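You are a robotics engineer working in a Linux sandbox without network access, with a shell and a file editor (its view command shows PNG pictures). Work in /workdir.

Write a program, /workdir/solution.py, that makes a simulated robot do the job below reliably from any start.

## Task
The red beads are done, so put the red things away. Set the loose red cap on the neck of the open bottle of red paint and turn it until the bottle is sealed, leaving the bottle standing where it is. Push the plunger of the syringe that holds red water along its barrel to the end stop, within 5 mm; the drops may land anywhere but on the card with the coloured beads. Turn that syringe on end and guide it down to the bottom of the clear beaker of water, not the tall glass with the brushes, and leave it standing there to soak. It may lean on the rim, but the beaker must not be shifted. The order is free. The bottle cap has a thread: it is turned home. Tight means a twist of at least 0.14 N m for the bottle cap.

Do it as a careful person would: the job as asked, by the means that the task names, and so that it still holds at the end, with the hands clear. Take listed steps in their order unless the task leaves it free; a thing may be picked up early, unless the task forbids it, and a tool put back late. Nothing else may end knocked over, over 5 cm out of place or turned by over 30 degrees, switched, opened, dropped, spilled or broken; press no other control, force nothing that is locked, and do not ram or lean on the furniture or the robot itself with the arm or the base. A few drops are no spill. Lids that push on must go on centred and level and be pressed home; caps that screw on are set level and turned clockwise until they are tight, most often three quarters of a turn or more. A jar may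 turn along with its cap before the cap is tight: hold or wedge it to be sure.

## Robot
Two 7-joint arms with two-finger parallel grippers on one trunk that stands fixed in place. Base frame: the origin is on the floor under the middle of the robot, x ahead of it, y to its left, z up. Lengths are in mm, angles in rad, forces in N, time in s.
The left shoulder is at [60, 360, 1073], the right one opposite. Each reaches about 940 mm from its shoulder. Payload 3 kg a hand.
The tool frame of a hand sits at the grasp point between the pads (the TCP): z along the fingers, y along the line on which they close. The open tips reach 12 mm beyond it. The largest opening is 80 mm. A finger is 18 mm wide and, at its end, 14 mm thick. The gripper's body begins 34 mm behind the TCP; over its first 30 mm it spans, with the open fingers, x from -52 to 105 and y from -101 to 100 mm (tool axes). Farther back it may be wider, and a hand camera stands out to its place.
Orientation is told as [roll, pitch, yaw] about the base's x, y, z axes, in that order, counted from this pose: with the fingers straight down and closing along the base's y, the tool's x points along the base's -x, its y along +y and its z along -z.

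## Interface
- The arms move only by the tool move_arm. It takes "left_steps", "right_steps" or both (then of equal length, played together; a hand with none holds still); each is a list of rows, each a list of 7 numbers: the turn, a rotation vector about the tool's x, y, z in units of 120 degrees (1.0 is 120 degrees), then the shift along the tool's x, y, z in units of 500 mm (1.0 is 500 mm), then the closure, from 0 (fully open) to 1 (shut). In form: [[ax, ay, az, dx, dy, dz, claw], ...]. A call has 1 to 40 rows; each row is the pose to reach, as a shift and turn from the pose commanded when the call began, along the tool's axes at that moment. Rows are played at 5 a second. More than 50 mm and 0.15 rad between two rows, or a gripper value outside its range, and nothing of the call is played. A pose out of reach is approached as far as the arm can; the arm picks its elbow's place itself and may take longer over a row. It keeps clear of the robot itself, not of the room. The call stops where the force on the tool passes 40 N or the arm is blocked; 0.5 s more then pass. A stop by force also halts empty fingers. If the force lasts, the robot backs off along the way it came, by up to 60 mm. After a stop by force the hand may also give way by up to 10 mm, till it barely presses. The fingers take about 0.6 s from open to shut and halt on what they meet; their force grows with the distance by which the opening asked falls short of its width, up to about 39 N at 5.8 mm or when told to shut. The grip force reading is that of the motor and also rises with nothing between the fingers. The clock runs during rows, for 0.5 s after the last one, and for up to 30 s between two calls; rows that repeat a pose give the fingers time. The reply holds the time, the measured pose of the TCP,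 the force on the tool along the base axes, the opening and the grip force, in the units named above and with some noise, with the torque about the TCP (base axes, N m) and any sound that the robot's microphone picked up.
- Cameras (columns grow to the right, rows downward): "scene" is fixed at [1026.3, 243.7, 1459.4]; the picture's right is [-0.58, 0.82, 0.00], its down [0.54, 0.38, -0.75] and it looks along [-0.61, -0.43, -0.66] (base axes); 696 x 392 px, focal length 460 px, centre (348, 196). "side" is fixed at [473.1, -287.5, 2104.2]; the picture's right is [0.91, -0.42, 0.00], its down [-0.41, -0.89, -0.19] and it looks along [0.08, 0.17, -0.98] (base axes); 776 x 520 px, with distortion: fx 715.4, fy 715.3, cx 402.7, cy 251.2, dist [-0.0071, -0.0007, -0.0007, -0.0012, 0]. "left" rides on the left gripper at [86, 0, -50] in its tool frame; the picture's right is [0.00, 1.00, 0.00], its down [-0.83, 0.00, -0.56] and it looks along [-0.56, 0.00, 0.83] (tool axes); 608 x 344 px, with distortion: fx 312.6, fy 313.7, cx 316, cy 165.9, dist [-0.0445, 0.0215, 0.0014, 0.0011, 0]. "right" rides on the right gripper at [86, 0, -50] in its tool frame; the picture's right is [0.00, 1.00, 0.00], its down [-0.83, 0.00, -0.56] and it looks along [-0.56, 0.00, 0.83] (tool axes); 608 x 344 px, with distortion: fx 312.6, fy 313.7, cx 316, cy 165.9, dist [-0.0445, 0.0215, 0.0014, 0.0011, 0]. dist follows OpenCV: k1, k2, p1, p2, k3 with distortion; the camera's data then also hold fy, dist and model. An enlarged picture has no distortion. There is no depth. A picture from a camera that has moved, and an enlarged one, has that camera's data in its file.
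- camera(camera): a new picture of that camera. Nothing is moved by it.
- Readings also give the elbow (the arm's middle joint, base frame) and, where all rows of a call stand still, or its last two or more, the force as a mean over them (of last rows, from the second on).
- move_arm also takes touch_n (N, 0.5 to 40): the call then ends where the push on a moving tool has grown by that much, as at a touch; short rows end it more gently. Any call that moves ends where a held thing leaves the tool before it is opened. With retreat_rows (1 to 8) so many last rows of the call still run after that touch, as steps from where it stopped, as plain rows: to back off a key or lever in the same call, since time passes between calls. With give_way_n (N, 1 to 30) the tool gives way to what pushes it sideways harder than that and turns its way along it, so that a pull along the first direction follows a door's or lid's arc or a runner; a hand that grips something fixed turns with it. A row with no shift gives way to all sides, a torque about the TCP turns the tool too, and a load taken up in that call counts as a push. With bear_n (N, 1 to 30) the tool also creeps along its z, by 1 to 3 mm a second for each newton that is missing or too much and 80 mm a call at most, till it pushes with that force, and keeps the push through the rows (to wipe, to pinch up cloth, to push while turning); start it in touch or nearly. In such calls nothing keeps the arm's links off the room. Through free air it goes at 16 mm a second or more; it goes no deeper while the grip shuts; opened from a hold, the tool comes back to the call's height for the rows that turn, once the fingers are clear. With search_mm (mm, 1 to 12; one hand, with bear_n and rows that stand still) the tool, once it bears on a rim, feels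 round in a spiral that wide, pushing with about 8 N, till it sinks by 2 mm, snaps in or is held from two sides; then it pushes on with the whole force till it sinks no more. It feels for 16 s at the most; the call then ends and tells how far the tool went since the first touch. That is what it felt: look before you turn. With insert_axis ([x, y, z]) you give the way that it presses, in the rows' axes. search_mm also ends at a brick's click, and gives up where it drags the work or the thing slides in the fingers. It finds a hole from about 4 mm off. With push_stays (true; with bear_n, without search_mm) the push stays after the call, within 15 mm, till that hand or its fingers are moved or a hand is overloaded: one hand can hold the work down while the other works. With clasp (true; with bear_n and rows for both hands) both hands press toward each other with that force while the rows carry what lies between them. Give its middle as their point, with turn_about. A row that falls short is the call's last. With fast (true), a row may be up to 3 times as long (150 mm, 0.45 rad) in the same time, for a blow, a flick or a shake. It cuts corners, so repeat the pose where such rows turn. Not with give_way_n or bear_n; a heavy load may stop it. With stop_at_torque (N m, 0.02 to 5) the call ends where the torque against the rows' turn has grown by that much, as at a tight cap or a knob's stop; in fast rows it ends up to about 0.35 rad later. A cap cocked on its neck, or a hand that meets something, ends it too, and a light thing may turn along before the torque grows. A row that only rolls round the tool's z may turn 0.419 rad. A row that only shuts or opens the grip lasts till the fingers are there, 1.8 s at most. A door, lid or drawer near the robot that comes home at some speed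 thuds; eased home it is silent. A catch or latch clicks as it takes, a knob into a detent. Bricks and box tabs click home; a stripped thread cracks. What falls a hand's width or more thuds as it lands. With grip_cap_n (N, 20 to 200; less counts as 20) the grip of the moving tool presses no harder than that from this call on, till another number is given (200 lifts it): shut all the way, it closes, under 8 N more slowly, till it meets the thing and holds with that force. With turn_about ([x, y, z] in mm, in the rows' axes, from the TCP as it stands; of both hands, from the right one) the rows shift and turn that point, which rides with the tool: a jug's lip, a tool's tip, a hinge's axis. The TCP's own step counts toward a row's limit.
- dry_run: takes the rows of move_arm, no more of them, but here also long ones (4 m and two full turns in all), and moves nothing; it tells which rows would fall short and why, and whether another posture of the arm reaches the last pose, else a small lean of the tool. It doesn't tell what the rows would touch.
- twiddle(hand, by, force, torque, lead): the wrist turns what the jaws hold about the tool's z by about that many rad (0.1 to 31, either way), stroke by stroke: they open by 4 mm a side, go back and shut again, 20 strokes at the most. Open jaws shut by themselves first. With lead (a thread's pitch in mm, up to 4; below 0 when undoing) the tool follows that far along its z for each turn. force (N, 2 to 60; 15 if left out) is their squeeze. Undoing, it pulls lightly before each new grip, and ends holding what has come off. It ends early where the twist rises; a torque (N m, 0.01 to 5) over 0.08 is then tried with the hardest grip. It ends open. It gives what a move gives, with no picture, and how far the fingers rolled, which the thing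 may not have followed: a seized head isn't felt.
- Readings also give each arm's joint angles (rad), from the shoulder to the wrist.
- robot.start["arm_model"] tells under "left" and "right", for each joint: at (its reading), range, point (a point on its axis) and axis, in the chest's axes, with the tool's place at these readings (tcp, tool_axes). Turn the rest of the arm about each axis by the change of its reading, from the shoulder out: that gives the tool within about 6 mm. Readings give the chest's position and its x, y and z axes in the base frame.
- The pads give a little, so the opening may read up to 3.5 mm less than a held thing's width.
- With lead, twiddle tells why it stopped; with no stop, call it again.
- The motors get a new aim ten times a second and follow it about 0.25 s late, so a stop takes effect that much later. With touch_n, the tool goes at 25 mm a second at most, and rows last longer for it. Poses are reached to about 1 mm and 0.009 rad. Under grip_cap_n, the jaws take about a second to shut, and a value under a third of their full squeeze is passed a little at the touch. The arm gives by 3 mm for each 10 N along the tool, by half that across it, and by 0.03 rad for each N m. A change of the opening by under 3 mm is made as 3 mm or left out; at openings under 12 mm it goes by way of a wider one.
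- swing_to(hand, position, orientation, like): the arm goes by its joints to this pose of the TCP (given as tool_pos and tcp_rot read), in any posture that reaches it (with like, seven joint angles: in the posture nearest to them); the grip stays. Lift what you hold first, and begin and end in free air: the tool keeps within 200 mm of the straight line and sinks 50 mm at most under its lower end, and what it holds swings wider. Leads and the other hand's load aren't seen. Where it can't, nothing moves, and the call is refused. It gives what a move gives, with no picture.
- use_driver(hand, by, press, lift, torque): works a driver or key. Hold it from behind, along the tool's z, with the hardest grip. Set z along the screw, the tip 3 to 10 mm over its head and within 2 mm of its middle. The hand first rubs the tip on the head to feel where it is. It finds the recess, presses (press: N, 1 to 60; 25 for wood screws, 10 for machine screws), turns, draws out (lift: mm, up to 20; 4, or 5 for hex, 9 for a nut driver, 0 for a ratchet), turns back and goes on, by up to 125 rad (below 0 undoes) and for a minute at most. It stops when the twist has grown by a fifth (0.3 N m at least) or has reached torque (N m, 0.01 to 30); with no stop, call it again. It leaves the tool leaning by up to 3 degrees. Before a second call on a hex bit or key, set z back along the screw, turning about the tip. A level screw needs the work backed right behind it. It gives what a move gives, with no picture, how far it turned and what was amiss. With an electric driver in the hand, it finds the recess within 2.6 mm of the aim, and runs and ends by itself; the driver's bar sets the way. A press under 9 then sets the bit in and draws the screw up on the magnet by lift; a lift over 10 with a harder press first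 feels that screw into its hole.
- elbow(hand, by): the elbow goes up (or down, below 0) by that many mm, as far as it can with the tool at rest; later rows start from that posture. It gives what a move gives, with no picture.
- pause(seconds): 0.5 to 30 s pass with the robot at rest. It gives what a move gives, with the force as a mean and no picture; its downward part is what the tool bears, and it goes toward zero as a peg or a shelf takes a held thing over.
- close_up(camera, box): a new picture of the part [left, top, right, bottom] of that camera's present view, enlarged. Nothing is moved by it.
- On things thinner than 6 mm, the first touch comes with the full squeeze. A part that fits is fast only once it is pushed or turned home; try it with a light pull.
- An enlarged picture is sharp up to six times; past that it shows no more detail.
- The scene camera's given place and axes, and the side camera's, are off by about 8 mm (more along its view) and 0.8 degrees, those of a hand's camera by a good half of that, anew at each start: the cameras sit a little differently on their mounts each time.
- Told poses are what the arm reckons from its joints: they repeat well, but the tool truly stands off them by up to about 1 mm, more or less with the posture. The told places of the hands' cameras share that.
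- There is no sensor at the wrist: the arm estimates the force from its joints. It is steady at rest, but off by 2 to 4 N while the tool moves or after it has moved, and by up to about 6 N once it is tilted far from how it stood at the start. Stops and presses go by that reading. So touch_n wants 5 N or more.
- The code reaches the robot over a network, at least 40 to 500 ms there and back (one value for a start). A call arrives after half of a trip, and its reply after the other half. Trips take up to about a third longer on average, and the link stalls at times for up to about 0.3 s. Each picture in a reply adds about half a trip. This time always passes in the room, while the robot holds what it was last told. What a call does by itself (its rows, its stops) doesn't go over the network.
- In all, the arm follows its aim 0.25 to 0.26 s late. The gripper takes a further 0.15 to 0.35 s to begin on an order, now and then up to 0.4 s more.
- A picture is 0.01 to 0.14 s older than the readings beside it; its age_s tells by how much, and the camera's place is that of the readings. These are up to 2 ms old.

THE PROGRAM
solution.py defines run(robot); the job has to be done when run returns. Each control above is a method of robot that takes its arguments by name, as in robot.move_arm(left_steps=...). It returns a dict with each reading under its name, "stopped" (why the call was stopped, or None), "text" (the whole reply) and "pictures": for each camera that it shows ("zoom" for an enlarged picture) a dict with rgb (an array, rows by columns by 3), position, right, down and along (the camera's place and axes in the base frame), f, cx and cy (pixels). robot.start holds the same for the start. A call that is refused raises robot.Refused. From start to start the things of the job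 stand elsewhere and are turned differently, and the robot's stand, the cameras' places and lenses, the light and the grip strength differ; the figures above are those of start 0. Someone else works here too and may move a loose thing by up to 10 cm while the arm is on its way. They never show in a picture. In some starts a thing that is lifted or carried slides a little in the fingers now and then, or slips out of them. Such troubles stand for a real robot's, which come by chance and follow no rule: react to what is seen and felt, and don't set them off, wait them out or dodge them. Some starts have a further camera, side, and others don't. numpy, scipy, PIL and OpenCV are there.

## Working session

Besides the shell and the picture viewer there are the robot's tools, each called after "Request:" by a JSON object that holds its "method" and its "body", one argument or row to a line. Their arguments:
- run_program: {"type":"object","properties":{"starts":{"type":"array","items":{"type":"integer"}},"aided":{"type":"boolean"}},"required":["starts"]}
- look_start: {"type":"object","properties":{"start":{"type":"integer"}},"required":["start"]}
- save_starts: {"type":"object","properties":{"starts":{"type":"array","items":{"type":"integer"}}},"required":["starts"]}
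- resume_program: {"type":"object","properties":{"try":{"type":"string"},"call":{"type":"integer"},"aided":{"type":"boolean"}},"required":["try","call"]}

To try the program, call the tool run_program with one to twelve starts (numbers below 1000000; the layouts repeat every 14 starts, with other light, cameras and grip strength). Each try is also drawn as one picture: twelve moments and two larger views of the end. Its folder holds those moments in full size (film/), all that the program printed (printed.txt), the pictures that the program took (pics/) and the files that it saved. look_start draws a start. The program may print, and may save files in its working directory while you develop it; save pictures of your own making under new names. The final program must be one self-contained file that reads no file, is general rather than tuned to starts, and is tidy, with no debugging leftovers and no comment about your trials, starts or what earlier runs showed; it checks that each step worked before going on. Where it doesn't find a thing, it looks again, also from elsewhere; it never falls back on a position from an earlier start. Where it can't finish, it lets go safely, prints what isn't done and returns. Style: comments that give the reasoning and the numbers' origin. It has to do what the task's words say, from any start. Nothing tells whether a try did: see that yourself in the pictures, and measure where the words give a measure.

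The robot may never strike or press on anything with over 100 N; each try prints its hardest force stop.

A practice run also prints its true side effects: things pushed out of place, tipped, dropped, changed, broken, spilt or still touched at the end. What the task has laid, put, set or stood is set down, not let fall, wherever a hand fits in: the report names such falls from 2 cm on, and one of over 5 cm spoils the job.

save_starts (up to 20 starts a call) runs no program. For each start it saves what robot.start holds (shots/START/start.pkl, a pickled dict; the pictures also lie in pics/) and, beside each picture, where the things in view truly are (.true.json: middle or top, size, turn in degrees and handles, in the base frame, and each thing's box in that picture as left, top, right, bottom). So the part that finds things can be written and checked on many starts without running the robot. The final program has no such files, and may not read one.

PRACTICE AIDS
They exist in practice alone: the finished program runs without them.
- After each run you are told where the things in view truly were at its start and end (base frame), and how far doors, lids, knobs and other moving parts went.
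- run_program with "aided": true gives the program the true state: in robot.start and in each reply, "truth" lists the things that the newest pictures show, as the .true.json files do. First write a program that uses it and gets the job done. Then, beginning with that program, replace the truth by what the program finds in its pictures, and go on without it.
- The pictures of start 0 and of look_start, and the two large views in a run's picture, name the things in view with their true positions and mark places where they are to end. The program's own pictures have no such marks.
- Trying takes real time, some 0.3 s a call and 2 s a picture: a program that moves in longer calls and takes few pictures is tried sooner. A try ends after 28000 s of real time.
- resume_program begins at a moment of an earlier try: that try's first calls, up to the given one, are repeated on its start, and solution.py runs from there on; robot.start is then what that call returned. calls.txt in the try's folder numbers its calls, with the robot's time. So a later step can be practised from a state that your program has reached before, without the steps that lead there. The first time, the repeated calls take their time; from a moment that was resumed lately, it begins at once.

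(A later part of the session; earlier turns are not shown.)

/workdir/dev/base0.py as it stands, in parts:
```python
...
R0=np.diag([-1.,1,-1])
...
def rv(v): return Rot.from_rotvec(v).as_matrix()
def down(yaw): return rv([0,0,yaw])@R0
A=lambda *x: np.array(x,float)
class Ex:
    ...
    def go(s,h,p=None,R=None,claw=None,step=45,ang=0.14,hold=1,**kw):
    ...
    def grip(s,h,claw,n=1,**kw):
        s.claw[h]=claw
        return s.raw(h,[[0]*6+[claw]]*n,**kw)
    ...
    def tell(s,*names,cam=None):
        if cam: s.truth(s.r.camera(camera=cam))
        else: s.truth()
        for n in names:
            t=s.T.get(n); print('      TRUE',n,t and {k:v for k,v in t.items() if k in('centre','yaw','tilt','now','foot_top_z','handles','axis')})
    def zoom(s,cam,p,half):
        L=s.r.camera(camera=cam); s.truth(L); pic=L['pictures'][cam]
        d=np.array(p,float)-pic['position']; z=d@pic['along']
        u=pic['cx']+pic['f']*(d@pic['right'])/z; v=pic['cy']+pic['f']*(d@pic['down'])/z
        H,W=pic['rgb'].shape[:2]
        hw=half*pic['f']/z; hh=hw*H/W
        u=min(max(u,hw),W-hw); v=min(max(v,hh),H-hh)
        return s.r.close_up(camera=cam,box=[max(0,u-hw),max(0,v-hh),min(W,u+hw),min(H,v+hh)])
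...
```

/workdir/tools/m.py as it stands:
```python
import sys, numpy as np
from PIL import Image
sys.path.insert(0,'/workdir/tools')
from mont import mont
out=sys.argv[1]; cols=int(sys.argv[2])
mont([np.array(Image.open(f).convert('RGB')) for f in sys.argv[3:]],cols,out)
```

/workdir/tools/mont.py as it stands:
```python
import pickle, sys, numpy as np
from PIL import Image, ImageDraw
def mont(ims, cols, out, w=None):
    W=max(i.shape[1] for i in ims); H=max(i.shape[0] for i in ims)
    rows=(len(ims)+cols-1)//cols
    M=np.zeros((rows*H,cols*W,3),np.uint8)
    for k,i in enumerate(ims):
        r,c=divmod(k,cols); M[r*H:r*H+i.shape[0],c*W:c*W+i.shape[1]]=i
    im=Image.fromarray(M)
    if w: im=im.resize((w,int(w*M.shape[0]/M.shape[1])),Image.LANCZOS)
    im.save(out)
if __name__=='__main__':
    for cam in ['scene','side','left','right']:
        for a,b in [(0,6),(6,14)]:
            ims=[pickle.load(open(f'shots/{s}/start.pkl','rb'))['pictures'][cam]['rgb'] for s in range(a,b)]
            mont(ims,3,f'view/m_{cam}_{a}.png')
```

Request:
{"method": "resume_program", "body": {
  "try": "runs/006_start1",
  "call": 15,
  "aided": true
}}

```text
start 1: the program ran to its end; ended at 67 s after 28 calls; force stops 0; side effects: none; picture: runs/008_start1/film.png
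truly, at the start (base frame, mm): bottle of red watercolour middle [556.0, -128.0, 815.0], turned -175.0 degrees; blue-hub syringe plunger middle [700.0, -94.0, 767.0], slid to 30.6 (shut 0.0, open 53.0); blue-hub syringe middle [700.0, -156.0, 765.0], turned 0.0 degrees; lab beaker middle [615.0, 105.0, 807.0], turned 70.0 degrees; bottle cap middle [620.0, -250.0, 768.0], turned -90.0 degrees; green-hub syringe plunger middle [817.0, -376.0, 766.0], slid to -0.0 (shut 0.0, open 53.0); green-hub syringe middle [819.0, -344.0, 765.0], turned 176.0 degrees
truly, at the end (base frame, mm): bottle of red watercolour middle [556.0, -127.0, 815.0], turned 141.0 degrees; blue-hub syringe plunger middle [700.0, -94.0, 767.0], slid to 30.6 (shut 0.0, open 53.0); blue-hub syringe middle [700.0, -156.0, 765.0], turned 0.0 degrees; lab beaker middle [615.0, 105.0, 807.0], turned 70.0 degrees; bottle cap middle [556.0, -127.0, 866.0], turned 32.0 degrees; needle guard middle [853.0, -310.0, 765.0], turned -177.0 degrees; green-hub syringe middle [819.0, -344.0, 765.0], turned 176.0 degrees; green-hub syringe plunger middle [817.0, -376.0, 766.0], slid to -0.0 (shut 0.0, open 53.0); yellow-hub syringe middle [855.0, -349.0, 765.0], turned -177.0 degrees; scalloped card middle [942.0, -15.0, 761.0], turned -115.0 degrees; yellow-hub syringe plunger middle [858.0, -406.0, 767.0], slid to 25.5 (shut 0.0, open 53.0)
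truly, parts that move: blue-hub syringe plunger slides from 0 (shut) to 53 (open) mm: 30.6 at the start, 30.6 to 30.6 on the way, 30.6 at the end; green-hub syringe plunger slides from 0 (shut) to 53 (open) mm: -0 at the start, -0 to -0 on the way, -0 at the end; yellow-hub syringe plunger slides from 0 (shut) to 53 (open) mm: 25.5 at the start, 25.5 to 25.5 on the way, 25.5 at the end
 r=[-0.012, 0.005, 2.199] F=[-1.1, -1.2, 29.7] T=[-0.2, 0.29, 0.07] bot=[557.0, -128.0],176.0,tilt0,870.0 rel=192.0 
turn     t=49.9 p=[556.8, -127.6, 875.1] r=[-0.014, 0.004, 2.049] F=[-1.1, -1.9, 31.3] T=[-0.25, 0.23, 0.15] bot=[557.0, -128.0],176.0,tilt0,870.0 rel=200.0 
turn     t=51.3 p=[556.9, -127.6, 875.0] r=[-0.014, -0.002, 1.897] F=[-1.3, -2.2, 30.9] T=[-0.18, 0.17, -0.01] bot=[557.0, -128.0],176.0,tilt0,870.0 rel=209.0 
turn     t=52.6 p=[557.0, -127.5, 874.9] r=[-0.012, -0.003, 1.747] F=[-3.2, -1.7, 31.1] T=[0.08, 0.08, 0.03] bot=[557.0, -128.0],176.0,tilt0,870.0 rel=217.0 
turn     t=53.8 p=[557.1, -127.5, 874.8] r=[-0.014, -0.005, 1.599] F=[2.0, -2.0, 30.3] T=[0.03, 0.15, 0.05] bot=[557.0, -128.0],176.0,tilt0,870.0 rel=226.0 
turn     t=55.2 p=[557.1, -127.5, 874.7] r=[-0.012, -0.01, 1.447] F=[1.9, -2.2, 28.2] T=[-0.09, 0.02, -0.06] bot=[557.0, -128.0],176.0,tilt0,870.0 rel=235.0 
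turn     t=56.5 p=[557.3, -127.5, 874.6] r=[-0.01, -0.011, 1.302] F=[-3.8, -2.2, 32.9] T=[-0.16, 0.02, -0.03] bot=[557.0, -128.0],176.0,tilt0,870.0 rel=243.0 
turn     t=57.7 p=[557.2, -127.7, 874.5] r=[-0.012, -0.012, 1.151] F=[3.0, -0.7, 28.5] T=[-0.11, 0.12, 0.09] bot=[557.0, -128.0],176.0,tilt0,870.0 rel=252.0 
turn     t=59.0 p=[557.1, -127.3, 874.4] r=[-0.009, -0.016, 1.0] F=[-1.0, -1.5, 33.6] T=[-0.23, 0.17, 0.14] bot=[557.0, -128.0],174.0,tilt0,870.0 rel=258.0 
turn     t=60.2 p=[556.9, -127.5, 874.4] r=[-0.007, -0.014, 0.852] F=[1.6, -3.6, 31.6] T=[-0.11, 0.3, 0.06] bot=[556.0, -128.0],166.0,tilt0,870.0 rel=259.0 
turn     t=61.4 p=[557.3, -126.9, 874.3] r=[-0.004, -0.015, 0.703] F=[0.4, 0.6, 29.9] T=[-0.03, -0.21, 0.19] bot=[557.0, -127.0],158.0,tilt0,870.0 rel=259.0 
turn     t=62.6 p=[557.5, -127.0, 874.3] r=[-0.002, -0.016, 0.557] F=[0.4, -0.2, 29.9] T=[-0.02, -0.05, 0.22] bot=[557.0, -127.0],149.0,tilt0,870.0 rel=259.0 
turn     t=64.0 p=[557.2, -127.3, 874.3] r=[0.0, -0.018, 0.405] F=[-0.7, -4.4, 32.7] T=[-0.16, -0.07, 0.29] bot=[557.0, -127.0],141.0,tilt0,870.0 rel=259.0 
ease     t=65.0 p=[556.9, -127.4, 874.3] r=[0.0, -0.016, 0.399] F=[3.8, 0.3, 13.8] T=[-0.08, -0.21, 0.2] bot=[556.0, -127.0],141.0,tilt0,870.0 rel=260.0 
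t=66.8 right pos=[556.7, -127.0, 874.4] rot=[0.002, -0.016, 0.399] F=[-0.1, -0.3, -0.7] T=[0.0, -0.1, 0.09] w=39.4 gf=0.1 q=[0.576, 0.304, -0.134, 2.239, 0.073, 0.586, -0.012] 
open     t=66.8 p=[556.7, -127.0, 874.4] r=[0.002, -0.016, 0.399] F=[-0.1, -0.3, -0.7] T=[0.0, -0.1, 0.09] bot=[556.0, -127.0],141.0,tilt0,870.0 rel=260.0
```

```bash
cd /workdir; d=$(ls -d runs/* | tail -1); echo $d; cat $d/printed.txt | cut -c1-250; tail -1 $d/calls.txt
```

```text
runs/008_start1
t=30.7 right pos=[557.0, -127.7, 875.0] rot=[-0.002, 0.002, -0.002] F=[-0.2, -0.8, -0.5] T=[0.05, 0.04, 0.02] w=40.5 gf=0.0 q=[0.634, 0.311, -0.192, 2.227, 0.101, 0.614, 0.368] 
t=35.3 right pos=[554.2, -129.4, 870.5] rot=[0.002, 0.003, 2.506] F=[0.7, -0.3, 0.0] T=[0.03, 0.07, 0.01] w=40.5 gf=0.0 q=[0.208, 0.314, 0.223, 2.239, -0.129, 0.599, -1.977] 
   !! short by 5.1 
t=36.5 right pos=[555.2, -128.6, 876.1] rot=[-0.002, -0.005, 2.496] F=[-0.3, -2.2, -0.7] T=[0.09, 0.05, 0.05] w=40.5 gf=0.0 q=[0.202, 0.305, 0.23, 2.234, -0.11, 0.614, -1.983] 
open     t=36.5 p=[555.2, -128.6, 876.1] r=[-0.002, -0.005, 2.496] F=[-0.3, -2.2, -0.7] T=[0.09, 0.05, 0.05] bot=[557.0, -128.0],177.0,tilt0,870.0 rel=175.0 
t=38.0 right pos=[555.4, -128.9, 875.9] rot=[0.0, -0.005, 2.496] F=[0.0, -1.7, -0.4] T=[0.04, 0.07, 0.03] w=26.5 gf=43.9 q=[0.202, 0.305, 0.23, 2.234, -0.112, 0.614, -1.983] 
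grip     t=38.0 p=[555.4, -128.9, 875.9] r=[0.0, -0.005, 2.496] F=[0.0, -1.7, -0.4] T=[0.04, 0.07, 0.03] bot=[556.0, -129.0],176.0,tilt1,871.0 rel=174.0 
press    t=39.0 p=[555.8, -128.5, 876.1] r=[0.001, -0.005, 2.496] F=[-1.0, -1.7, 5.6] T=[-0.06, 0.19, 0.02] bot=[556.0, -129.0],176.0,tilt1,870.0 rel=174.0 
press    t=40.0 p=[556.0, -128.4, 876.0] r=[0.001, -0.005, 2.496] F=[-1.3, -1.5, 11.5] T=[-0.1, 0.3, 0.02] bot=[556.0, -129.0],176.0,tilt0,870.0 rel=174.0 
press    t=41.0 p=[556.3, -128.1, 875.7] r=[0.001, -0.004, 2.496] F=[-2.3, -1.6, 17.1] T=[-0.13, 0.27, 0.02] bot=[557.0, -128.0],176.0,tilt0,870.0 rel=174.0 
press    t=42.1 p=[556.4, -128.1, 875.6] r=[-0.002, 0.0, 2.496] F=[-4.1, -2.4, 24.6] T=[-0.04, 0.29, 0.02] bot=[557.0, -128.0],176.0,tilt0,870.0 rel=174.0 
press    t=43.1 p=[556.4, -128.0, 875.6] r=[-0.004, 0.002, 2.496] F=[-4.4, -4.6, 28.6] T=[-0.06, 0.26, 0.04] bot=[557.0, -128.0],176.0,tilt0,870.0 rel=174.0 
press    t=44.2 p=[556.5, -128.0, 875.6] r=[-0.004, 0.002, 2.496] F=[-4.2, -4.3, 28.7] T=[-0.09, 0.27, 0.03] bot=[557.0, -128.0],176.0,tilt0,870.0 rel=174.0 
press    t=45.2 p=[556.5, -128.0, 875.5] r=[-0.005, 0.003, 2.496] F=[-3.4, -3.5, 30.3] T=[-0.07, 0.23, 0.02] bot=[557.0, -128.0],176.0,tilt0,870.0 rel=174.0 
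press    t=46.2 p=[556.5, -127.9, 875.5] r=[-0.005, 0.003, 2.496] F=[-2.9, -3.3, 29.9] T=[-0.09, 0.26, 0.02] bot=[557.0, -128.0],176.0,tilt0,870.0 rel=174.0 
turn     t=47.5 p=[556.5, -127.9, 875.3] r=[-0.012, 0.007, 2.349] F=[-1.6, -2.0, 32.0] T=[-0.12, 0.16, 0.03] bot=[557.0, -128.0],176.0,tilt0,870.0 rel=183.0 
turn     t=48.7 p=[556.6, -127.9, 875.2] r=[-0.012, 0.005, 2.199] F=[-1.1, -1.2, 29.7] T=[-0.2, 0.29, 0.07] bot=[557.0, -128.0],176.0,tilt0,870.0 rel=192.0 
turn     t=49.9 p=[556.8, -127.6, 875.1] r=[-0.014, 0.004, 2.049] F=[-1.1, -1.9, 31.3] T=[-0.25, 0.23, 0.15] bot=[557.0, -128.0],176.0,tilt0,870.0 rel=200.0 
turn     t=51.3 p=[556.9, -127.6, 875.0] r=[-0.014, -0.002, 1.897] F=[-1.3, -2.2, 30.9] T=[-0.18, 0.17, -0.01] bot=[557.0, -128.0],176.0,tilt0,870.0 rel=209.0 
turn     t=52.6 p=[557.0, -127.5, 874.9] r=[-0.012, -0.003, 1.747] F=[-3.2, -1.7, 31.1] T=[0.08, 0.08, 0.03] bot=[557.0, -128.0],176.0,tilt0,870.0 rel=217.0 
turn     t=53.8 p=[557.1, -127.5, 874.8] r=[-0.014, -0.005, 1.599] F=[2.0, -2.0, 30.3] T=[0.03, 0.15, 0.05] bot=[557.0, -128.0],176.0,tilt0,870.0 rel=226.0 
turn     t=55.2 p=[557.1, -127.5, 874.7] r=[-0.012, -0.01, 1.447] F=[1.9, -2.2, 28.2] T=[-0.09, 0.02, -0.06] bot=[557.0, -128.0],176.0,tilt0,870.0 rel=235.0 
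turn     t=56.5 p=[557.3, -127.5, 874.6] r=[-0.01, -0.011, 1.302] F=[-3.8, -2.2, 32.9] T=[-0.16, 0.02, -0.03] bot=[557.0, -128.0],176.0,tilt0,870.0 rel=243.0 
turn     t=57.7 p=[557.2, -127.7, 874.5] r=[-0.012, -0.012, 1.151] F=[3.0, -0.7, 28.5] T=[-0.11, 0.12, 0.09] bot=[557.0, -128.0],176.0,tilt0,870.0 rel=252.0 
turn     t=59.0 p=[557.1, -127.3, 874.4] r=[-0.009, -0.016, 1.0] F=[-1.0, -1.5, 33.6] T=[-0.23, 0.17, 0.14] bot=[557.0, -128.0],174.0,tilt0,870.0 rel=258.0 
turn     t=60.2 p=[556.9, -127.5, 874.4] r=[-0.007, -0.014, 0.852] F=[1.6, -3.6, 31.6] T=[-0.11, 0.3, 0.06] bot=[556.0, -128.0],166.0,tilt0,870.0 rel=259.0 
turn     t=61.4 p=[557.3, -126.9, 874.3] r=[-0.004, -0.015, 0.703] F=[0.4, 0.6, 29.9] T=[-0.03, -0.21, 0.19] bot=[557.0, -127.0],158.0,tilt0,870.0 rel=259.0 
turn     t=62.6 p=[557.5, -127.0, 874.3] r=[-0.002, -0.016, 0.557] F=[0.4, -0.2, 29.9] T=[-0.02, -0.05, 0.22] bot=[557.0, -127.0],149.0,tilt0,870.0 rel=259.0 
turn     t=64.0 p=[557.2, -127.3, 874.3] r=[0.0, -0.018, 0.405] F=[-0.7, -4.4, 32.7] T=[-0.16, -0.07, 0.29] bot=[557.0, -127.0],141.0,tilt0,870.0 rel=259.0 
ease     t=65.0 p=[556.9, -127.4, 874.3] r=[0.0, -0.016, 0.399] F=[3.8, 0.3, 13.8] T=[-0.08, -0.21, 0.2] bot=[556.0, -127.0],141.0,tilt0,870.0 rel=260.0 
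t=66.8 right pos=[556.7, -127.0, 874.4] rot=[0.002, -0.016, 0.399] F=[-0.1, -0.3, -0.7] T=[0.0, -0.1, 0.09] w=39.4 gf=0.1 q=[0.576, 0.304, -0.134, 2.239, 0.073, 0.586, -0.012] 
open     t=66.8 p=[556.7, -127.0, 874.4] r=[0.002, -0.016, 0.399] F=[-0.1, -0.3, -0.7] T=[0.0, -0.1, 0.09] bot=[556.0, -127.0],141.0,tilt0,870.0 rel=260.0 
43 66.8 s move_arm
```

```bash
cd /workdir; cat > dev/e5.py <<'E'
def run(robot):
    e=Ex(robot); T=e.T
    s=A(*T[SYR]['centre']); bk=A(*T[BEA]['centre'])
    e.go('left',[480,300,1100],R0)
    h='right'; SR=86
    g=A(s[0],s[1]-56+SR,773)
    e.go(h,g+[0,0,200],down(np.pi/2),claw=0.65)
    e.go(h,g+[0,0,20],down(np.pi/2))
    e.go(h,g+[0,0,-6],down(np.pi/2),step=2,touch_n=5)
    e.go(h,[g[0],g[1],773.2],down(np.pi/2)); e.grip(h,1); e.tell(SYR,PLU,cam=h)
    e.go(h,g+[0,0,200]); e.tell(SYR,PLU)
    Rr=rv([np.pi/4,0,0])@down(np.pi/2); Rl=rv([-np.pi/4,0,0])@R0
    n=Rr[:,0]; W=A(560,0,1030)   # flange
    def at(s_): return W+(112-s_)*n
    e.go(h,at(SR)-7.7*Rr[:,2],Rr); e.go(h,at(SR)-7.7*Rr[:,2],Rr); e.tell(SYR,PLU,cam=h)
    e.go('left',at(154+12+80),Rl,claw=1); e.tell(SYR,PLU,cam='left')
    e.go('left',at(154+12+20),Rl); e.tell(SYR,PLU,cam='left'); robot.camera(camera='scene')
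    for k in range(12):
        e.go('left',at(154+12+4-3.3*k),Rl,step=2,hold=0,touch_n=25); e.tell(SYR,PLU); print('   R',e.last['right_force'],e.last['right_tool_pos'])
        if e.last['stopped']: break
    e.tell(SYR,PLU,cam='left'); robot.camera(camera='scene')
    e.go('left',at(124+12+20),Rl); e.tell(SYR,PLU,cam='left')
    e.grip('left',0.6); e.go('left',at(117),Rl,step=10,touch_n=8); e.tell(SYR,PLU,cam='left')
    e.grip('left',1);  e.tell(SYR,PLU,cam='left');robot.camera(camera='scene')
    e.grip('right',0.6); e.tell(SYR,PLU,cam='left')
    e.go(h,at(SR)-70*Rr[:,2]+30*n,Rr); e.go(h,[500,-300,1100],down(0.5)); e.tell(SYR,PLU,cam='left')
    e.go('left',[bk[0],bk[1],1020],R0); e.tell(SYR,PLU,BEA,cam='left')
    e.go('left',[bk[0],bk[1],895],R0,step=20); e.tell(SYR,PLU,BEA,cam='left')
    e.go('left',[bk[0],bk[1],870],R0,step=2,touch_n=5); e.tell(SYR,PLU,BEA,cam='left')
    e.grip('left',0.7); e.tell(SYR,PLU,BEA,cam='left')
    e.grip('left',0.1,n=6); e.tell(SYR,PLU,BEA,cam='left')
    e.go('left',[bk[0],bk[1],1000],R0,step=20); e.tell(SYR,PLU,BEA,cam='left')
    e.last=robot.pause(seconds=3); e.tell(SYR,PLU,BEA); e.zoom('left',bk,100)
E
cat dev/base0.py dev/e5.py > solution.py
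```

```text
(no output)
```

Request:
{"method": "run_program", "body": {
  "starts": [0],
  "aided": true
}}

```text
start 0: the program ran to its end; ended at 67 s after 58 calls; force stops 0; side effects: none; picture: runs/009_start0/film.png
truly, at the start (base frame, mm): bottle of red watercolour middle [626.0, -417.0, 815.0], turned 133.0 degrees; blue-hub syringe plunger middle [750.0, -44.0, 767.0], slid to 30.6 (shut 0.0, open 53.0); blue-hub syringe middle [750.0, -106.0, 765.0], turned 0.0 degrees; lab beaker middle [688.0, 85.0, 807.0], turned 160.0 degrees; bottle cap middle [670.0, -200.0, 768.0], turned -90.0 degrees
truly, at the end (base frame, mm): bottle of red watercolour middle [626.0, -417.0, 815.0], turned 133.0 degrees; blue-hub syringe plunger middle [711.0, 89.0, 848.0], slid to 0.1 (shut 0.0, open 53.0); blue-hub syringe middle [702.0, 88.0, 818.0], turned 1.0 degrees; lab beaker middle [688.0, 85.0, 807.0], turned 160.0 degrees; bottle cap middle [670.0, -200.0, 768.0], turned -90.0 degrees; scalloped card middle [992.0, 35.0, 761.0], turned -115.0 degrees; innermost cup of the lying stack middle [1015.0, 217.0, 790.0], turned -148.0 degrees; stacked paper cup middle [1018.0, 213.0, 789.0], turned 40.0 degrees; stacked paper cup middle [1021.0, 208.0, 788.0], turned 19.0 degrees; stacked paper cup middle [1024.0, 204.0, 787.0], turned -155.0 degrees; stacked paper cup middle [1027.0, 199.0, 787.0], turned -140.0 degrees; stacked paper cup middle [1030.0, 195.0, 786.0], turned 66.0 degrees; stacked paper cup middle [1033.0, 190.0, 785.0], turned 34.0 degrees
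truly, parts that move: blue-hub syringe plunger slides from 0 (shut) to 53 (open) mm: 30.6 at the start, -0 to 30.6 on the way, 0.1 at the end; green-hub syringe plunger slides from 0 (shut) to 53 (open) mm: -0 at the start, -0 to -0 on the way, -0 at the end; yellow-hub syringe plunger slides from 0 (shut) to 53 (open) mm: 25.5 at the start, 25.5 to 25.5 on the way, 25.5 at the end
(left hand): the force on the tool changed by as much as was asked; the commanded pose now lies on the row's line, as far along as the tool got
      TRUE blue-hub syringe {'centre': [688.0, 86.0, 820.0], 'yaw': 1.0, 'tilt': 180, 'foot_top_z': [764.0, 876.0]}
      TRUE blue-hub syringe plunger {'centre': [688.0, 85.0, 852.0], 'handles': [[688.0, 85.0, 887.0]], 'axis': [0.0, -0.01, 1.0], 'now': 0.0}
      TRUE lab beaker {'centre': [688.0, 85.0, 807.0], 'yaw': 160.0, 'tilt': 0, 'foot_top_z': [760.0, 855.0]}
t=57.7 left pos=[688.1, 85.0, 882.2] rot=[0.0, 0.005, 0.0] F=[0.5, 2.0, -0.6] T=[-0.23, 0.02, 0.02] w=24.1 gf=0.0 q=[0.799, 0.695, -0.461, 1.635, 0.374, 0.904, 0.195] 
      TRUE blue-hub syringe {'centre': [702.0, 88.0, 818.0], 'yaw': 1.0, 'tilt': 164, 'foot_top_z': [761.0, 875.0]}
      TRUE blue-hub syringe plunger {'centre': [711.0, 89.0, 848.0], 'handles': [[721.0, 91.0, 883.0]], 'axis': [0.27, 0.04, 0.96], 'now': 0.1}
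      TRUE lab beaker {'centre': [688.0, 85.0, 807.0], 'yaw': 160.0, 'tilt': 0, 'foot_top_z': [760.0, 855.0]}
t=60.6 left pos=[688.1, 85.1, 882.4] rot=[0.0, 0.005, 0.0] F=[0.5, 2.0, -0.7] T=[-0.24, 0.03, 0.02] w=71.6 gf=0.0 q=[0.799, 0.695, -0.461, 1.635, 0.374, 0.904, 0.195] 
      TRUE blue-hub syringe {'centre': [702.0, 88.0, 818.0], 'yaw': 1.0, 'tilt': 164, 'foot_top_z': [761.0, 875.0]}
      TRUE blue-hub syringe plunger {'centre': [711.0, 89.0, 848.0], 'handles': [[721.0, 91.0, 883.0]], 'axis': [0.27, 0.04, 0.96], 'now': 0.1}
      TRUE lab beaker {'centre': [688.0, 85.0, 807.0], 'yaw': 160.0, 'tilt': 0, 'foot_top_z': [760.0, 855.0]}
t=62.9 left pos=[687.4, 84.7, 999.8] rot=[0.003, -0.005, 0.0] F=[-0.4, 1.1, -2.4] T=[-0.11, -0.13, 0.04] w=71.6 gf=0.1 q=[0.824, 0.532, -0.503, 1.576, 0.272, 1.1, 0.257] 
      TRUE blue-hub syringe {'centre': [702.0, 88.0, 818.0], 'yaw': 1.0, 'tilt': 164, 'foot_top_z': [761.0, 875.0]}
      TRUE blue-hub syringe plunger {'centre': [711.0, 89.0, 848.0], 'handles': [[721.0, 91.0, 883.0]], 'axis': [0.27, 0.04, 0.96], 'now': 0.1}
      TRUE lab beaker {'centre': [688.0, 85.0, 807.0], 'yaw': 160.0, 'tilt': 0, 'foot_top_z': [760.0, 855.0]}
      TRUE blue-hub syringe {'centre': [702.0, 88.0, 818.0], 'yaw': 1.0, 'tilt': 164, 'foot_top_z': [761.0, 875.0]}
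      TRUE blue-hub syringe plunger {'centre': [711.0, 89.0, 848.0], 'handles': [[721.0, 91.0, 883.0]], 'axis': [0.27, 0.04, 0.96], 'now': 0.1}
      TRUE lab beaker {'centre': [688.0, 85.0, 807.0], 'yaw': 160.0, 'tilt': 0, 'foot_top_z': [760.0, 855.0]}
```

```bash
cd /workdir; d=$(ls -d runs/* | tail -1); echo $d; cat $d/printed.txt | cut -c1-380 | sed 's/blue-hub //; s/ q=\[[^]]*\]//' ; tail -1 $d/calls.txt
```

```text
runs/009_start0
t=2.2 left pos=[480.0, 300.5, 1099.4] rot=[-0.002, 0.002, -0.002] F=[-1.1, 2.3, -0.6] T=[-0.16, -0.22, 0.09] w=80.0 gf=0.1 
t=5.5 right pos=[749.5, -75.6, 971.8] rot=[0.005, 0.0, 1.569] F=[-1.0, -0.5, 0.0] T=[-0.05, -0.1, 0.04] w=27.9 gf=0.0 
t=7.1 right pos=[751.2, -76.1, 793.8] rot=[0.0, -0.002, 1.571] F=[-0.2, -0.3, -0.8] T=[0.16, -0.1, 0.14] w=27.9 gf=0.0 
t=10.4 right pos=[750.2, -75.8, 773.2] rot=[0.0, -0.002, 1.571] F=[-0.8, -0.8, 0.7] T=[0.03, -0.14, -0.01] w=27.9 gf=0.2 stopped in row 13 (right hand): the force on the tool changed by as much as was asked; the commanded pose now lies on the row's line, as far along as the tool got
   !! short by 6.2 stopped in row 13 (right hand): the force on the tool changed by as much as was asked; the commanded pose now lies on the row's line, as far along as the tool got
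t=11.4 right pos=[750.2, -75.7, 773.3] rot=[-0.005, 0.005, 1.571] F=[-0.2, -0.2, 0.1] T=[0.02, 0.0, 0.02] w=27.9 gf=0.0 
t=12.7 right pos=[750.2, -75.7, 773.3] rot=[-0.005, 0.005, 1.571] F=[-0.1, -0.5, 0.1] T=[0.04, 0.0, 0.02] w=9.1 gf=38.8 
      TRUE syringe {'centre': [750.0, -106.0, 765.0], 'yaw': 0.0, 'tilt': 91, 'foot_top_z': [758.0, 773.0]}
      TRUE syringe plunger {'centre': [750.0, -44.0, 767.0], 'handles': [[750.0, -8.0, 767.0]], 'axis': [0.0, 1.0, 0.02], 'now': 30.6}
t=14.8 right pos=[749.5, -76.8, 973.6] rot=[-0.005, 0.005, 1.571] F=[-0.4, -0.8, -2.0] T=[0.18, 0.03, -0.04] w=9.1 gf=38.8 
      TRUE syringe {'centre': [750.0, -107.0, 966.0], 'yaw': 0.0, 'tilt': 91, 'foot_top_z': [958.0, 974.0]}
      TRUE syringe plunger {'centre': [750.0, -45.0, 967.0], 'handles': [[750.0, -9.0, 968.0]], 'axis': [0.0, 1.0, 0.02], 'now': 30.6}
t=16.8 right pos=[561.0, -24.3, 1016.1] rot=[0.0, -0.785, 1.573] F=[0.0, -1.3, -1.1] T=[0.13, 0.11, 0.12] w=9.1 gf=39.1 
t=17.9 right pos=[559.6, -24.2, 1017.4] rot=[-0.002, -0.784, 1.572] F=[-0.5, -1.5, -1.7] T=[0.14, 0.05, -0.03] w=9.1 gf=38.8 
      TRUE syringe {'centre': [560.0, -40.0, 991.0], 'yaw': 1.0, 'tilt': 136, 'foot_top_z': [945.0, 1036.0]}
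      TRUE syringe plunger {'centre': [560.0, 2.0, 1036.0], 'handles': [[560.0, 27.0, 1061.0]], 'axis': [0.0, 0.69, 0.73], 'now': 30.6}
t=20.1 left pos=[560.4, 94.8, 1124.6] rot=[-0.785, -0.002, -0.004] F=[0.2, 2.3, 0.0] T=[-0.18, 0.15, -0.11] w=0.0 gf=25.1 
      TRUE syringe {'centre': [559.0, -40.0, 991.0], 'yaw': 1.0, 'tilt': 136, 'foot_top_z': [945.0, 1036.0]}
      TRUE syringe plunger {'centre': [559.0, 3.0, 1036.0], 'handles': [[559.0, 27.0, 1062.0]], 'axis': [0.0, 0.69, 0.73], 'now': 30.6}
t=21.6 left pos=[559.2, 51.7, 1082.4] rot=[-0.786, 0.002, 0.004] F=[-0.4, 2.2, -1.4] T=[-0.29, 0.02, 0.25] w=0.0 gf=25.2 
      TRUE syringe {'centre': [559.0, -41.0, 991.0], 'yaw': 1.0, 'tilt': 136, 'foot_top_z': [945.0, 1036.0]}
      TRUE syringe plunger {'centre': [559.0, 2.0, 1036.0], 'handles': [[559.0, 27.0, 1062.0]], 'axis': [0.0, 0.69, 0.73], 'now': 30.6}
t=24.3 left pos=[560.5, 41.6, 1071.2] rot=[-0.786, 0.002, 0.004] F=[0.0, 0.9, -2.0] T=[-0.18, 0.14, 0.17] w=0.0 gf=25.8 
      TRUE syringe {'centre': [559.0, -40.0, 991.0], 'yaw': 1.0, 'tilt': 136, 'foot_top_z': [945.0, 1036.0]}
      TRUE syringe plunger {'centre': [559.0, 3.0, 1036.0], 'handles': [[559.0, 27.0, 1062.0]], 'axis': [0.0, 0.69, 0.73], 'now': 30.6}
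   R [-0.5, -1.2, -0.5] [559.4, -23.9, 1017.5]
t=25.4 left pos=[559.6, 39.2, 1068.2] rot=[-0.785, 0.001, -0.005] F=[0.2, 0.7, -0.6] T=[-0.01, 0.02, 0.09] w=0.0 gf=25.9 
      TRUE syringe {'centre': [559.0, -40.0, 991.0], 'yaw': 1.0, 'tilt': 136, 'foot_top_z': [945.0, 1036.0]}
      TRUE syringe plunger {'centre': [559.0, 3.0, 1036.0], 'handles': [[559.0, 27.0, 1061.0]], 'axis': [0.0, 0.69, 0.72], 'now': 30.5}
   R [-0.3, -1.5, -0.4] [559.4, -23.9, 1017.4]
t=26.4 left pos=[560.6, 36.4, 1066.9] rot=[-0.785, 0.001, -0.005] F=[-1.2, 2.7, -0.6] T=[-0.17, 0.13, 0.09] w=0.0 gf=25.4 
      TRUE syringe {'centre': [560.0, -41.0, 990.0], 'yaw': 1.0, 'tilt': 137, 'foot_top_z': [945.0, 1036.0]}
      TRUE syringe plunger {'centre': [560.0, 0.0, 1034.0], 'handles': [[560.0, 25.0, 1060.0]], 'axis': [0.0, 0.69, 0.73], 'now': 28.3}
   R [-0.1, -3.0, -0.7] [559.7, -24.6, 1017.4]
t=27.5 left pos=[559.9, 34.2, 1064.3] rot=[-0.783, 0.001, 0.003] F=[0.6, 1.8, 0.4] T=[-0.21, 0.09, 0.09] w=0.0 gf=24.9 
      TRUE syringe {'centre': [559.0, -41.0, 990.0], 'yaw': 1.0, 'tilt': 137, 'foot_top_z': [945.0, 1036.0]}
      TRUE syringe plunger {'centre': [559.0, -2.0, 1031.0], 'handles': [[559.0, 22.0, 1057.0]], 'axis': [0.0, 0.69, 0.73], 'now': 24.7}
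   R [-1.8, -2.3, -1.0] [559.3, -24.5, 1017.3]
t=28.5 left pos=[560.1, 31.4, 1061.6] rot=[-0.783, 0.001, 0.003] F=[0.2, 1.7, 0.6] T=[-0.32, 0.02, 0.33] w=0.0 gf=25.5 
      TRUE syringe {'centre': [560.0, -41.0, 991.0], 'yaw': 1.0, 'tilt': 137, 'foot_top_z': [945.0, 1036.0]}
      TRUE syringe plunger {'centre': [560.0, -5.0, 1029.0], 'handles': [[560.0, 20.0, 1054.0]], 'axis': [0.0, 0.69, 0.73], 'now': 20.9}
   R [-0.7, -2.1, -1.9] [559.5, -24.6, 1017.4]
t=29.6 left pos=[559.9, 29.1, 1059.4] rot=[-0.791, -0.004, 0.003] F=[1.2, 2.1, 0.5] T=[-0.1, 0.07, 0.11] w=0.0 gf=25.0 
      TRUE syringe {'centre': [560.0, -41.0, 991.0], 'yaw': 1.0, 'tilt': 137, 'foot_top_z': [945.0, 1036.0]}
      TRUE syringe plunger {'centre': [560.0, -7.0, 1027.0], 'handles': [[560.0, 17.0, 1052.0]], 'axis': [0.0, 0.69, 0.73], 'now': 17.9}
   R [-1.2, -1.4, -1.5] [559.5, -24.9, 1017.2]
t=30.6 left pos=[559.4, 27.4, 1056.9] rot=[-0.785, 0.0, -0.005] F=[1.2, 2.0, 0.8] T=[-0.33, 0.18, 0.36] w=0.0 gf=25.7 
      TRUE syringe {'centre': [559.0, -41.0, 990.0], 'yaw': 1.0, 'tilt': 137, 'foot_top_z': [945.0, 1036.0]}
      TRUE syringe plunger {'centre': [559.0, -9.0, 1024.0], 'handles': [[559.0, 16.0, 1050.0]], 'axis': [0.0, 0.69, 0.73], 'now': 14.7}
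   R [-1.8, -1.3, -2.7] [559.2, -24.5, 1017.0]
t=31.6 left pos=[559.9, 24.6, 1054.9] rot=[-0.784, 0.0, 0.003] F=[-0.9, 2.7, -0.1] T=[-0.18, 0.2, 0.15] w=0.0 gf=25.3 
      TRUE syringe {'centre': [560.0, -41.0, 991.0], 'yaw': 1.0, 'tilt': 137, 'foot_top_z': [945.0, 1036.0]}
      TRUE syringe plunger {'centre': [560.0, -12.0, 1022.0], 'handles': [[560.0, 13.0, 1048.0]], 'axis': [0.0, 0.69, 0.73], 'now': 11.3}
   R [-0.5, -2.8, -0.7] [559.8, -25.0, 1017.5]
t=32.7 left pos=[560.1, 22.3, 1052.1] rot=[-0.784, 0.002, 0.002] F=[-1.7, 1.9, 0.5] T=[-0.17, 0.15, 0.16] w=0.0 gf=25.7 
      TRUE syringe {'centre': [560.0, -41.0, 991.0], 'yaw': 1.0, 'tilt': 137, 'foot_top_z': [945.0, 1036.0]}
      TRUE syringe plunger {'centre': [560.0, -14.0, 1019.0], 'handles': [[560.0, 10.0, 1045.0]], 'axis': [0.0, 0.69, 0.73], 'now': 7.6}
   R [-0.4, -2.5, -0.9] [559.6, -24.7, 1017.3]
t=33.8 left pos=[560.1, 20.3, 1050.1] rot=[-0.79, -0.004, -0.005] F=[-1.2, 1.9, 0.6] T=[-0.11, 0.24, 0.15] w=0.0 gf=25.4 
      TRUE syringe {'centre': [559.0, -41.0, 991.0], 'yaw': 1.0, 'tilt': 137, 'foot_top_z': [945.0, 1036.0]}
      TRUE syringe plunger {'centre': [560.0, -16.0, 1017.0], 'handles': [[560.0, 9.0, 1043.0]], 'axis': [0.0, 0.69, 0.73], 'now': 4.7}
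   R [0.2, -2.0, -1.1] [559.4, -24.6, 1017.2]
t=34.8 left pos=[560.2, 17.8, 1047.8] rot=[-0.782, 0.003, -0.003] F=[-0.3, 2.6, 0.5] T=[-0.06, 0.15, 0.08] w=0.0 gf=25.8 
      TRUE syringe {'centre': [559.0, -41.0, 991.0], 'yaw': 1.0, 'tilt': 137, 'foot_top_z': [945.0, 1036.0]}
      TRUE syringe plunger {'centre': [559.0, -18.0, 1015.0], 'handles': [[559.0, 6.0, 1040.0]], 'axis': [0.0, 0.69, 0.73], 'now': 1.2}
   R [0.4, -2.9, -1.4] [559.3, -24.5, 1017.3]
t=35.9 left pos=[560.7, 15.8, 1046.1] rot=[-0.789, -0.004, 0.007] F=[-1.2, 4.5, 1.6] T=[0.0, 0.22, 0.25] w=0.0 gf=26.0 
      TRUE syringe {'centre': [560.0, -42.0, 990.0], 'yaw': 1.0, 'tilt': 137, 'foot_top_z': [945.0, 1035.0]}
      TRUE syringe plunger {'centre': [560.0, -20.0, 1013.0], 'handles': [[560.0, 4.0, 1039.0]], 'axis': [0.0, 0.69, 0.73], 'now': -0.0}
   R [0.3, -4.6, -3.5] [559.8, -25.6, 1016.9]
      TRUE syringe {'centre': [560.0, -42.0, 990.0], 'yaw': 1.0, 'tilt': 137, 'foot_top_z': [945.0, 1035.0]}
      TRUE syringe plunger {'centre': [560.0, -20.0, 1013.0], 'handles': [[560.0, 4.0, 1039.0]], 'axis': [0.0, 0.69, 0.73], 'now': -0.0}
t=37.4 left pos=[559.3, 29.5, 1059.4] rot=[-0.781, 0.004, -0.002] F=[-0.3, 1.1, -0.1] T=[-0.09, 0.02, 0.1] w=0.0 gf=25.2 
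      TRUE syringe {'centre': [559.0, -41.0, 991.0], 'yaw': 1.0, 'tilt': 137, 'foot_top_z': [945.0, 1036.0]}
      TRUE syringe plunger {'centre': [559.0, -19.0, 1014.0], 'handles': [[559.0, 6.0, 1040.0]], 'axis': [0.0, 0.69, 0.73], 'now': -0.0}
t=38.8 left pos=[559.4, 29.5, 1059.4] rot=[-0.781, 0.002, -0.002] F=[-0.3, 1.1, -0.2] T=[-0.1, 0.03, 0.1] w=32.0 gf=0.1 
t=41.1 left pos=[560.1, 3.5, 1034.0] rot=[-0.781, 0.002, -0.002] F=[-1.3, 2.1, -1.4] T=[-0.44, 0.12, 0.09] w=32.0 gf=0.0 
      TRUE syringe {'centre': [559.0, -40.0, 991.0], 'yaw': 1.0, 'tilt': 137, 'foot_top_z': [945.0, 1036.0]}
      TRUE syringe plunger {'centre': [559.0, -19.0, 1014.0], 'handles': [[559.0, 6.0, 1039.0]], 'axis': [0.0, 0.69, 0.73], 'now': -0.0}
t=42.6 left pos=[559.9, 3.4, 1034.4] rot=[-0.791, -0.004, -0.002] F=[-1.5, 0.4, 0.0] T=[-0.36, 0.24, 0.04] w=12.0 gf=39.4 
      TRUE syringe {'centre': [559.0, -40.0, 991.0], 'yaw': 1.0, 'tilt': 135, 'foot_top_z': [946.0, 1035.0]}
      TRUE syringe plunger {'centre': [559.0, -18.0, 1013.0], 'handles': [[559.0, 7.0, 1038.0]], 'axis': [0.0, 0.71, 0.71], 'now': 0.1}
t=44.3 right pos=[559.5, -23.7, 1018.1] rot=[0.0, -0.785, 1.571] F=[-0.2, -1.2, -1.2] T=[0.11, 0.11, 0.1] w=32.1 gf=0.0 
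      TRUE syringe {'centre': [560.0, -40.0, 990.0], 'yaw': 1.0, 'tilt': 135, 'foot_top_z': [946.0, 1034.0]}
      TRUE syringe plunger {'centre': [560.0, -18.0, 1012.0], 'handles': [[560.0, 7.0, 1038.0]], 'axis': [0.0, 0.71, 0.71], 'now': 0.1}
t=45.8 right pos=[559.5, -89.7, 1039.0] rot=[0.0, -0.785, 1.571] F=[-0.3, -0.3, -1.7] T=[0.21, 0.06, 0.29] w=32.1 gf=0.2 
t=48.6 right pos=[500.2, -300.4, 1099.9] rot=[0.0, 0.0, 0.499] F=[0.1, 0.4, -1.6] T=[-0.15, -0.18, 0.0] w=32.1 gf=0.1 
      TRUE syringe {'centre': [560.0, -40.0, 990.0], 'yaw': 1.0, 'tilt': 135, 'foot_top_z': [946.0, 1034.0]}
      TRUE syringe plunger {'centre': [560.0, -18.0, 1012.0], 'handles': [[560.0, 8.0, 1038.0]], 'axis': [0.0, 0.71, 0.71], 'now': 0.1}
t=50.9 left pos=[687.8, 85.5, 1019.7] rot=[0.0, 0.003, -0.002] F=[-0.7, 1.7, -1.9] T=[-0.15, 0.05, -0.13] w=12.0 gf=38.7 
      TRUE syringe {'centre': [687.0, 86.0, 958.0], 'yaw': 1.0, 'tilt': 180, 'foot_top_z': [901.0, 1014.0]}
      TRUE syringe plunger {'centre': [687.0, 86.0, 989.0], 'handles': [[687.0, 86.0, 1025.0]], 'axis': [0.0, 0.0, 1.0], 'now': 0.0}
      TRUE lab beaker {'centre': [688.0, 85.0, 807.0], 'yaw': 160.0, 'tilt': 0, 'foot_top_z': [760.0, 855.0]}
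t=53.4 left pos=[688.2, 84.7, 895.0] rot=[0.004, -0.004, 0.0] F=[-0.9, 2.2, -0.5] T=[-0.25, -0.14, 0.15] w=12.0 gf=39.1 
      TRUE syringe {'centre': [688.0, 85.0, 833.0], 'yaw': 1.0, 'tilt': 180, 'foot_top_z': [777.0, 889.0]}
      TRUE syringe plunger {'centre': [688.0, 85.0, 864.0], 'handles': [[688.0, 85.0, 900.0]], 'axis': [0.0, -0.01, 1.0], 'now': 0.0}
      TRUE lab beaker {'centre': [688.0, 85.0, 807.0], 'yaw': 160.0, 'tilt': 0, 'foot_top_z': [760.0, 855.0]}
t=56.2 left pos=[688.0, 85.1, 882.3] rot=[0.005, -0.002, 0.0] F=[0.5, 2.0, -0.3] T=[-0.13, 0.05, 0.11] w=12.0 gf=39.5 stopped in row 10 (left hand): the force on the tool changed by as much as was asked; the commanded pose now lies on the row's line, as far along as the tool got
   !! short by 12.3 stopped in row 10 (left hand): the force on the tool changed by as much as was asked; the commanded pose now lies on the row's line, as far along as the tool got
      TRUE syringe {'centre': [688.0, 86.0, 820.0], 'yaw': 1.0, 'tilt': 180, 'foot_top_z': [764.0, 876.0]}
      TRUE syringe plunger {'centre': [688.0, 85.0, 852.0], 'handles': [[688.0, 85.0, 887.0]], 'axis': [0.0, -0.01, 1.0], 'now': 0.0}
      TRUE lab beaker {'centre': [688.0, 85.0, 807.0], 'yaw': 160.0, 'tilt': 0, 'foot_top_z': [760.0, 855.0]}
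t=57.7 left pos=[688.1, 85.0, 882.2] rot=[0.0, 0.005, 0.0] F=[0.5, 2.0, -0.6] T=[-0.23, 0.02, 0.02] w=24.1 gf=0.0 
      TRUE syringe {'centre': [702.0, 88.0, 818.0], 'yaw': 1.0, 'tilt': 164, 'foot_top_z': [761.0, 875.0]}
      TRUE syringe plunger {'centre': [711.0, 89.0, 848.0], 'handles': [[721.0, 91.0, 883.0]], 'axis': [0.27, 0.04, 0.96], 'now': 0.1}
      TRUE lab beaker {'centre': [688.0, 85.0, 807.0], 'yaw': 160.0, 'tilt': 0, 'foot_top_z': [760.0, 855.0]}
t=60.6 left pos=[688.1, 85.1, 882.4] rot=[0.0, 0.005, 0.0] F=[0.5, 2.0, -0.7] T=[-0.24, 0.03, 0.02] w=71.6 gf=0.0 
      TRUE syringe {'centre': [702.0, 88.0, 818.0], 'yaw': 1.0, 'tilt': 164, 'foot_top_z': [761.0, 875.0]}
      TRUE syringe plunger {'centre': [711.0, 89.0, 848.0], 'handles': [[721.0, 91.0, 883.0]], 'axis': [0.27, 0.04, 0.96], 'now': 0.1}
      TRUE lab beaker {'centre': [688.0, 85.0, 807.0], 'yaw': 160.0, 'tilt': 0, 'foot_top_z': [760.0, 855.0]}
t=62.9 left pos=[687.4, 84.7, 999.8] rot=[0.003, -0.005, 0.0] F=[-0.4, 1.1, -2.4] T=[-0.11, -0.13, 0.04] w=71.6 gf=0.1 
      TRUE syringe {'centre': [702.0, 88.0, 818.0], 'yaw': 1.0, 'tilt': 164, 'foot_top_z': [761.0, 875.0]}
      TRUE syringe plunger {'centre': [711.0, 89.0, 848.0], 'handles': [[721.0, 91.0, 883.0]], 'axis': [0.27, 0.04, 0.96], 'now': 0.1}
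      TRUE lab beaker {'centre': [688.0, 85.0, 807.0], 'yaw': 160.0, 'tilt': 0, 'foot_top_z': [760.0, 855.0]}
      TRUE syringe {'centre': [702.0, 88.0, 818.0], 'yaw': 1.0, 'tilt': 164, 'foot_top_z': [761.0, 875.0]}
      TRUE syringe plunger {'centre': [711.0, 89.0, 848.0], 'handles': [[721.0, 91.0, 883.0]], 'axis': [0.27, 0.04, 0.96], 'now': 0.1}
      TRUE lab beaker {'centre': [688.0, 85.0, 807.0], 'yaw': 160.0, 'tilt': 0, 'foot_top_z': [760.0, 855.0]}
58 67.1 s close_up
```

```bash
cd /workdir; d=runs/009_start0; ls $d/pics | grep png | tr '\n' ' '; cat $d/printed.txt | grep -o 'q=\[[^]]*\]' | sed -n '8,11p;24,30p'; python3 tools/m.py view/a.png 3 $(ls $d/pics/*.png | grep -v 000_ )
```

```text
000_left.png 000_right.png 000_scene.png 000_side.png 009_right.png 014_right.png 016_left.png 018_left.png 019_scene.png 034_left.png 035_scene.png 037_left.png 040_left.png 043_left.png 044_scene.png 046_left.png 050_left.png 052_left.png 054_left.png 057_left.png 059_left.png 061_left.png 064_left.png 066_left.png 067_zoom.png q=[-0.209, 0.173, 0.703, 2.169, 0.991, 0.705, -1.848]
q=[-0.209, 0.168, 0.703, 2.173, 0.993, 0.707, -1.848]
q=[0.71, -0.086, -0.393, 2.154, 0.885, 0.995, -0.168]
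q=[0.747, 0.005, -0.346, 2.159, 0.988, 0.897, -0.213]
q=[0.754, 0.066, -0.312, 2.145, 1.04, 0.857, -0.243]
q=[0.754, 0.066, -0.312, 2.145, 1.04, 0.857, -0.243]
q=[0.768, 0.138, -0.281, 2.119, 1.107, 0.813, -0.276]
q=[0.768, 0.136, -0.279, 2.122, 1.119, 0.812, -0.29]
q=[-0.209, 0.166, 0.703, 2.173, 0.995, 0.707, -1.845]
q=[-0.298, 0.038, 0.641, 2.229, 1.011, 0.874, -1.911]
q=[-0.611, -0.435, 0.674, 2.344, 0.29, 1.162, -0.602]
```

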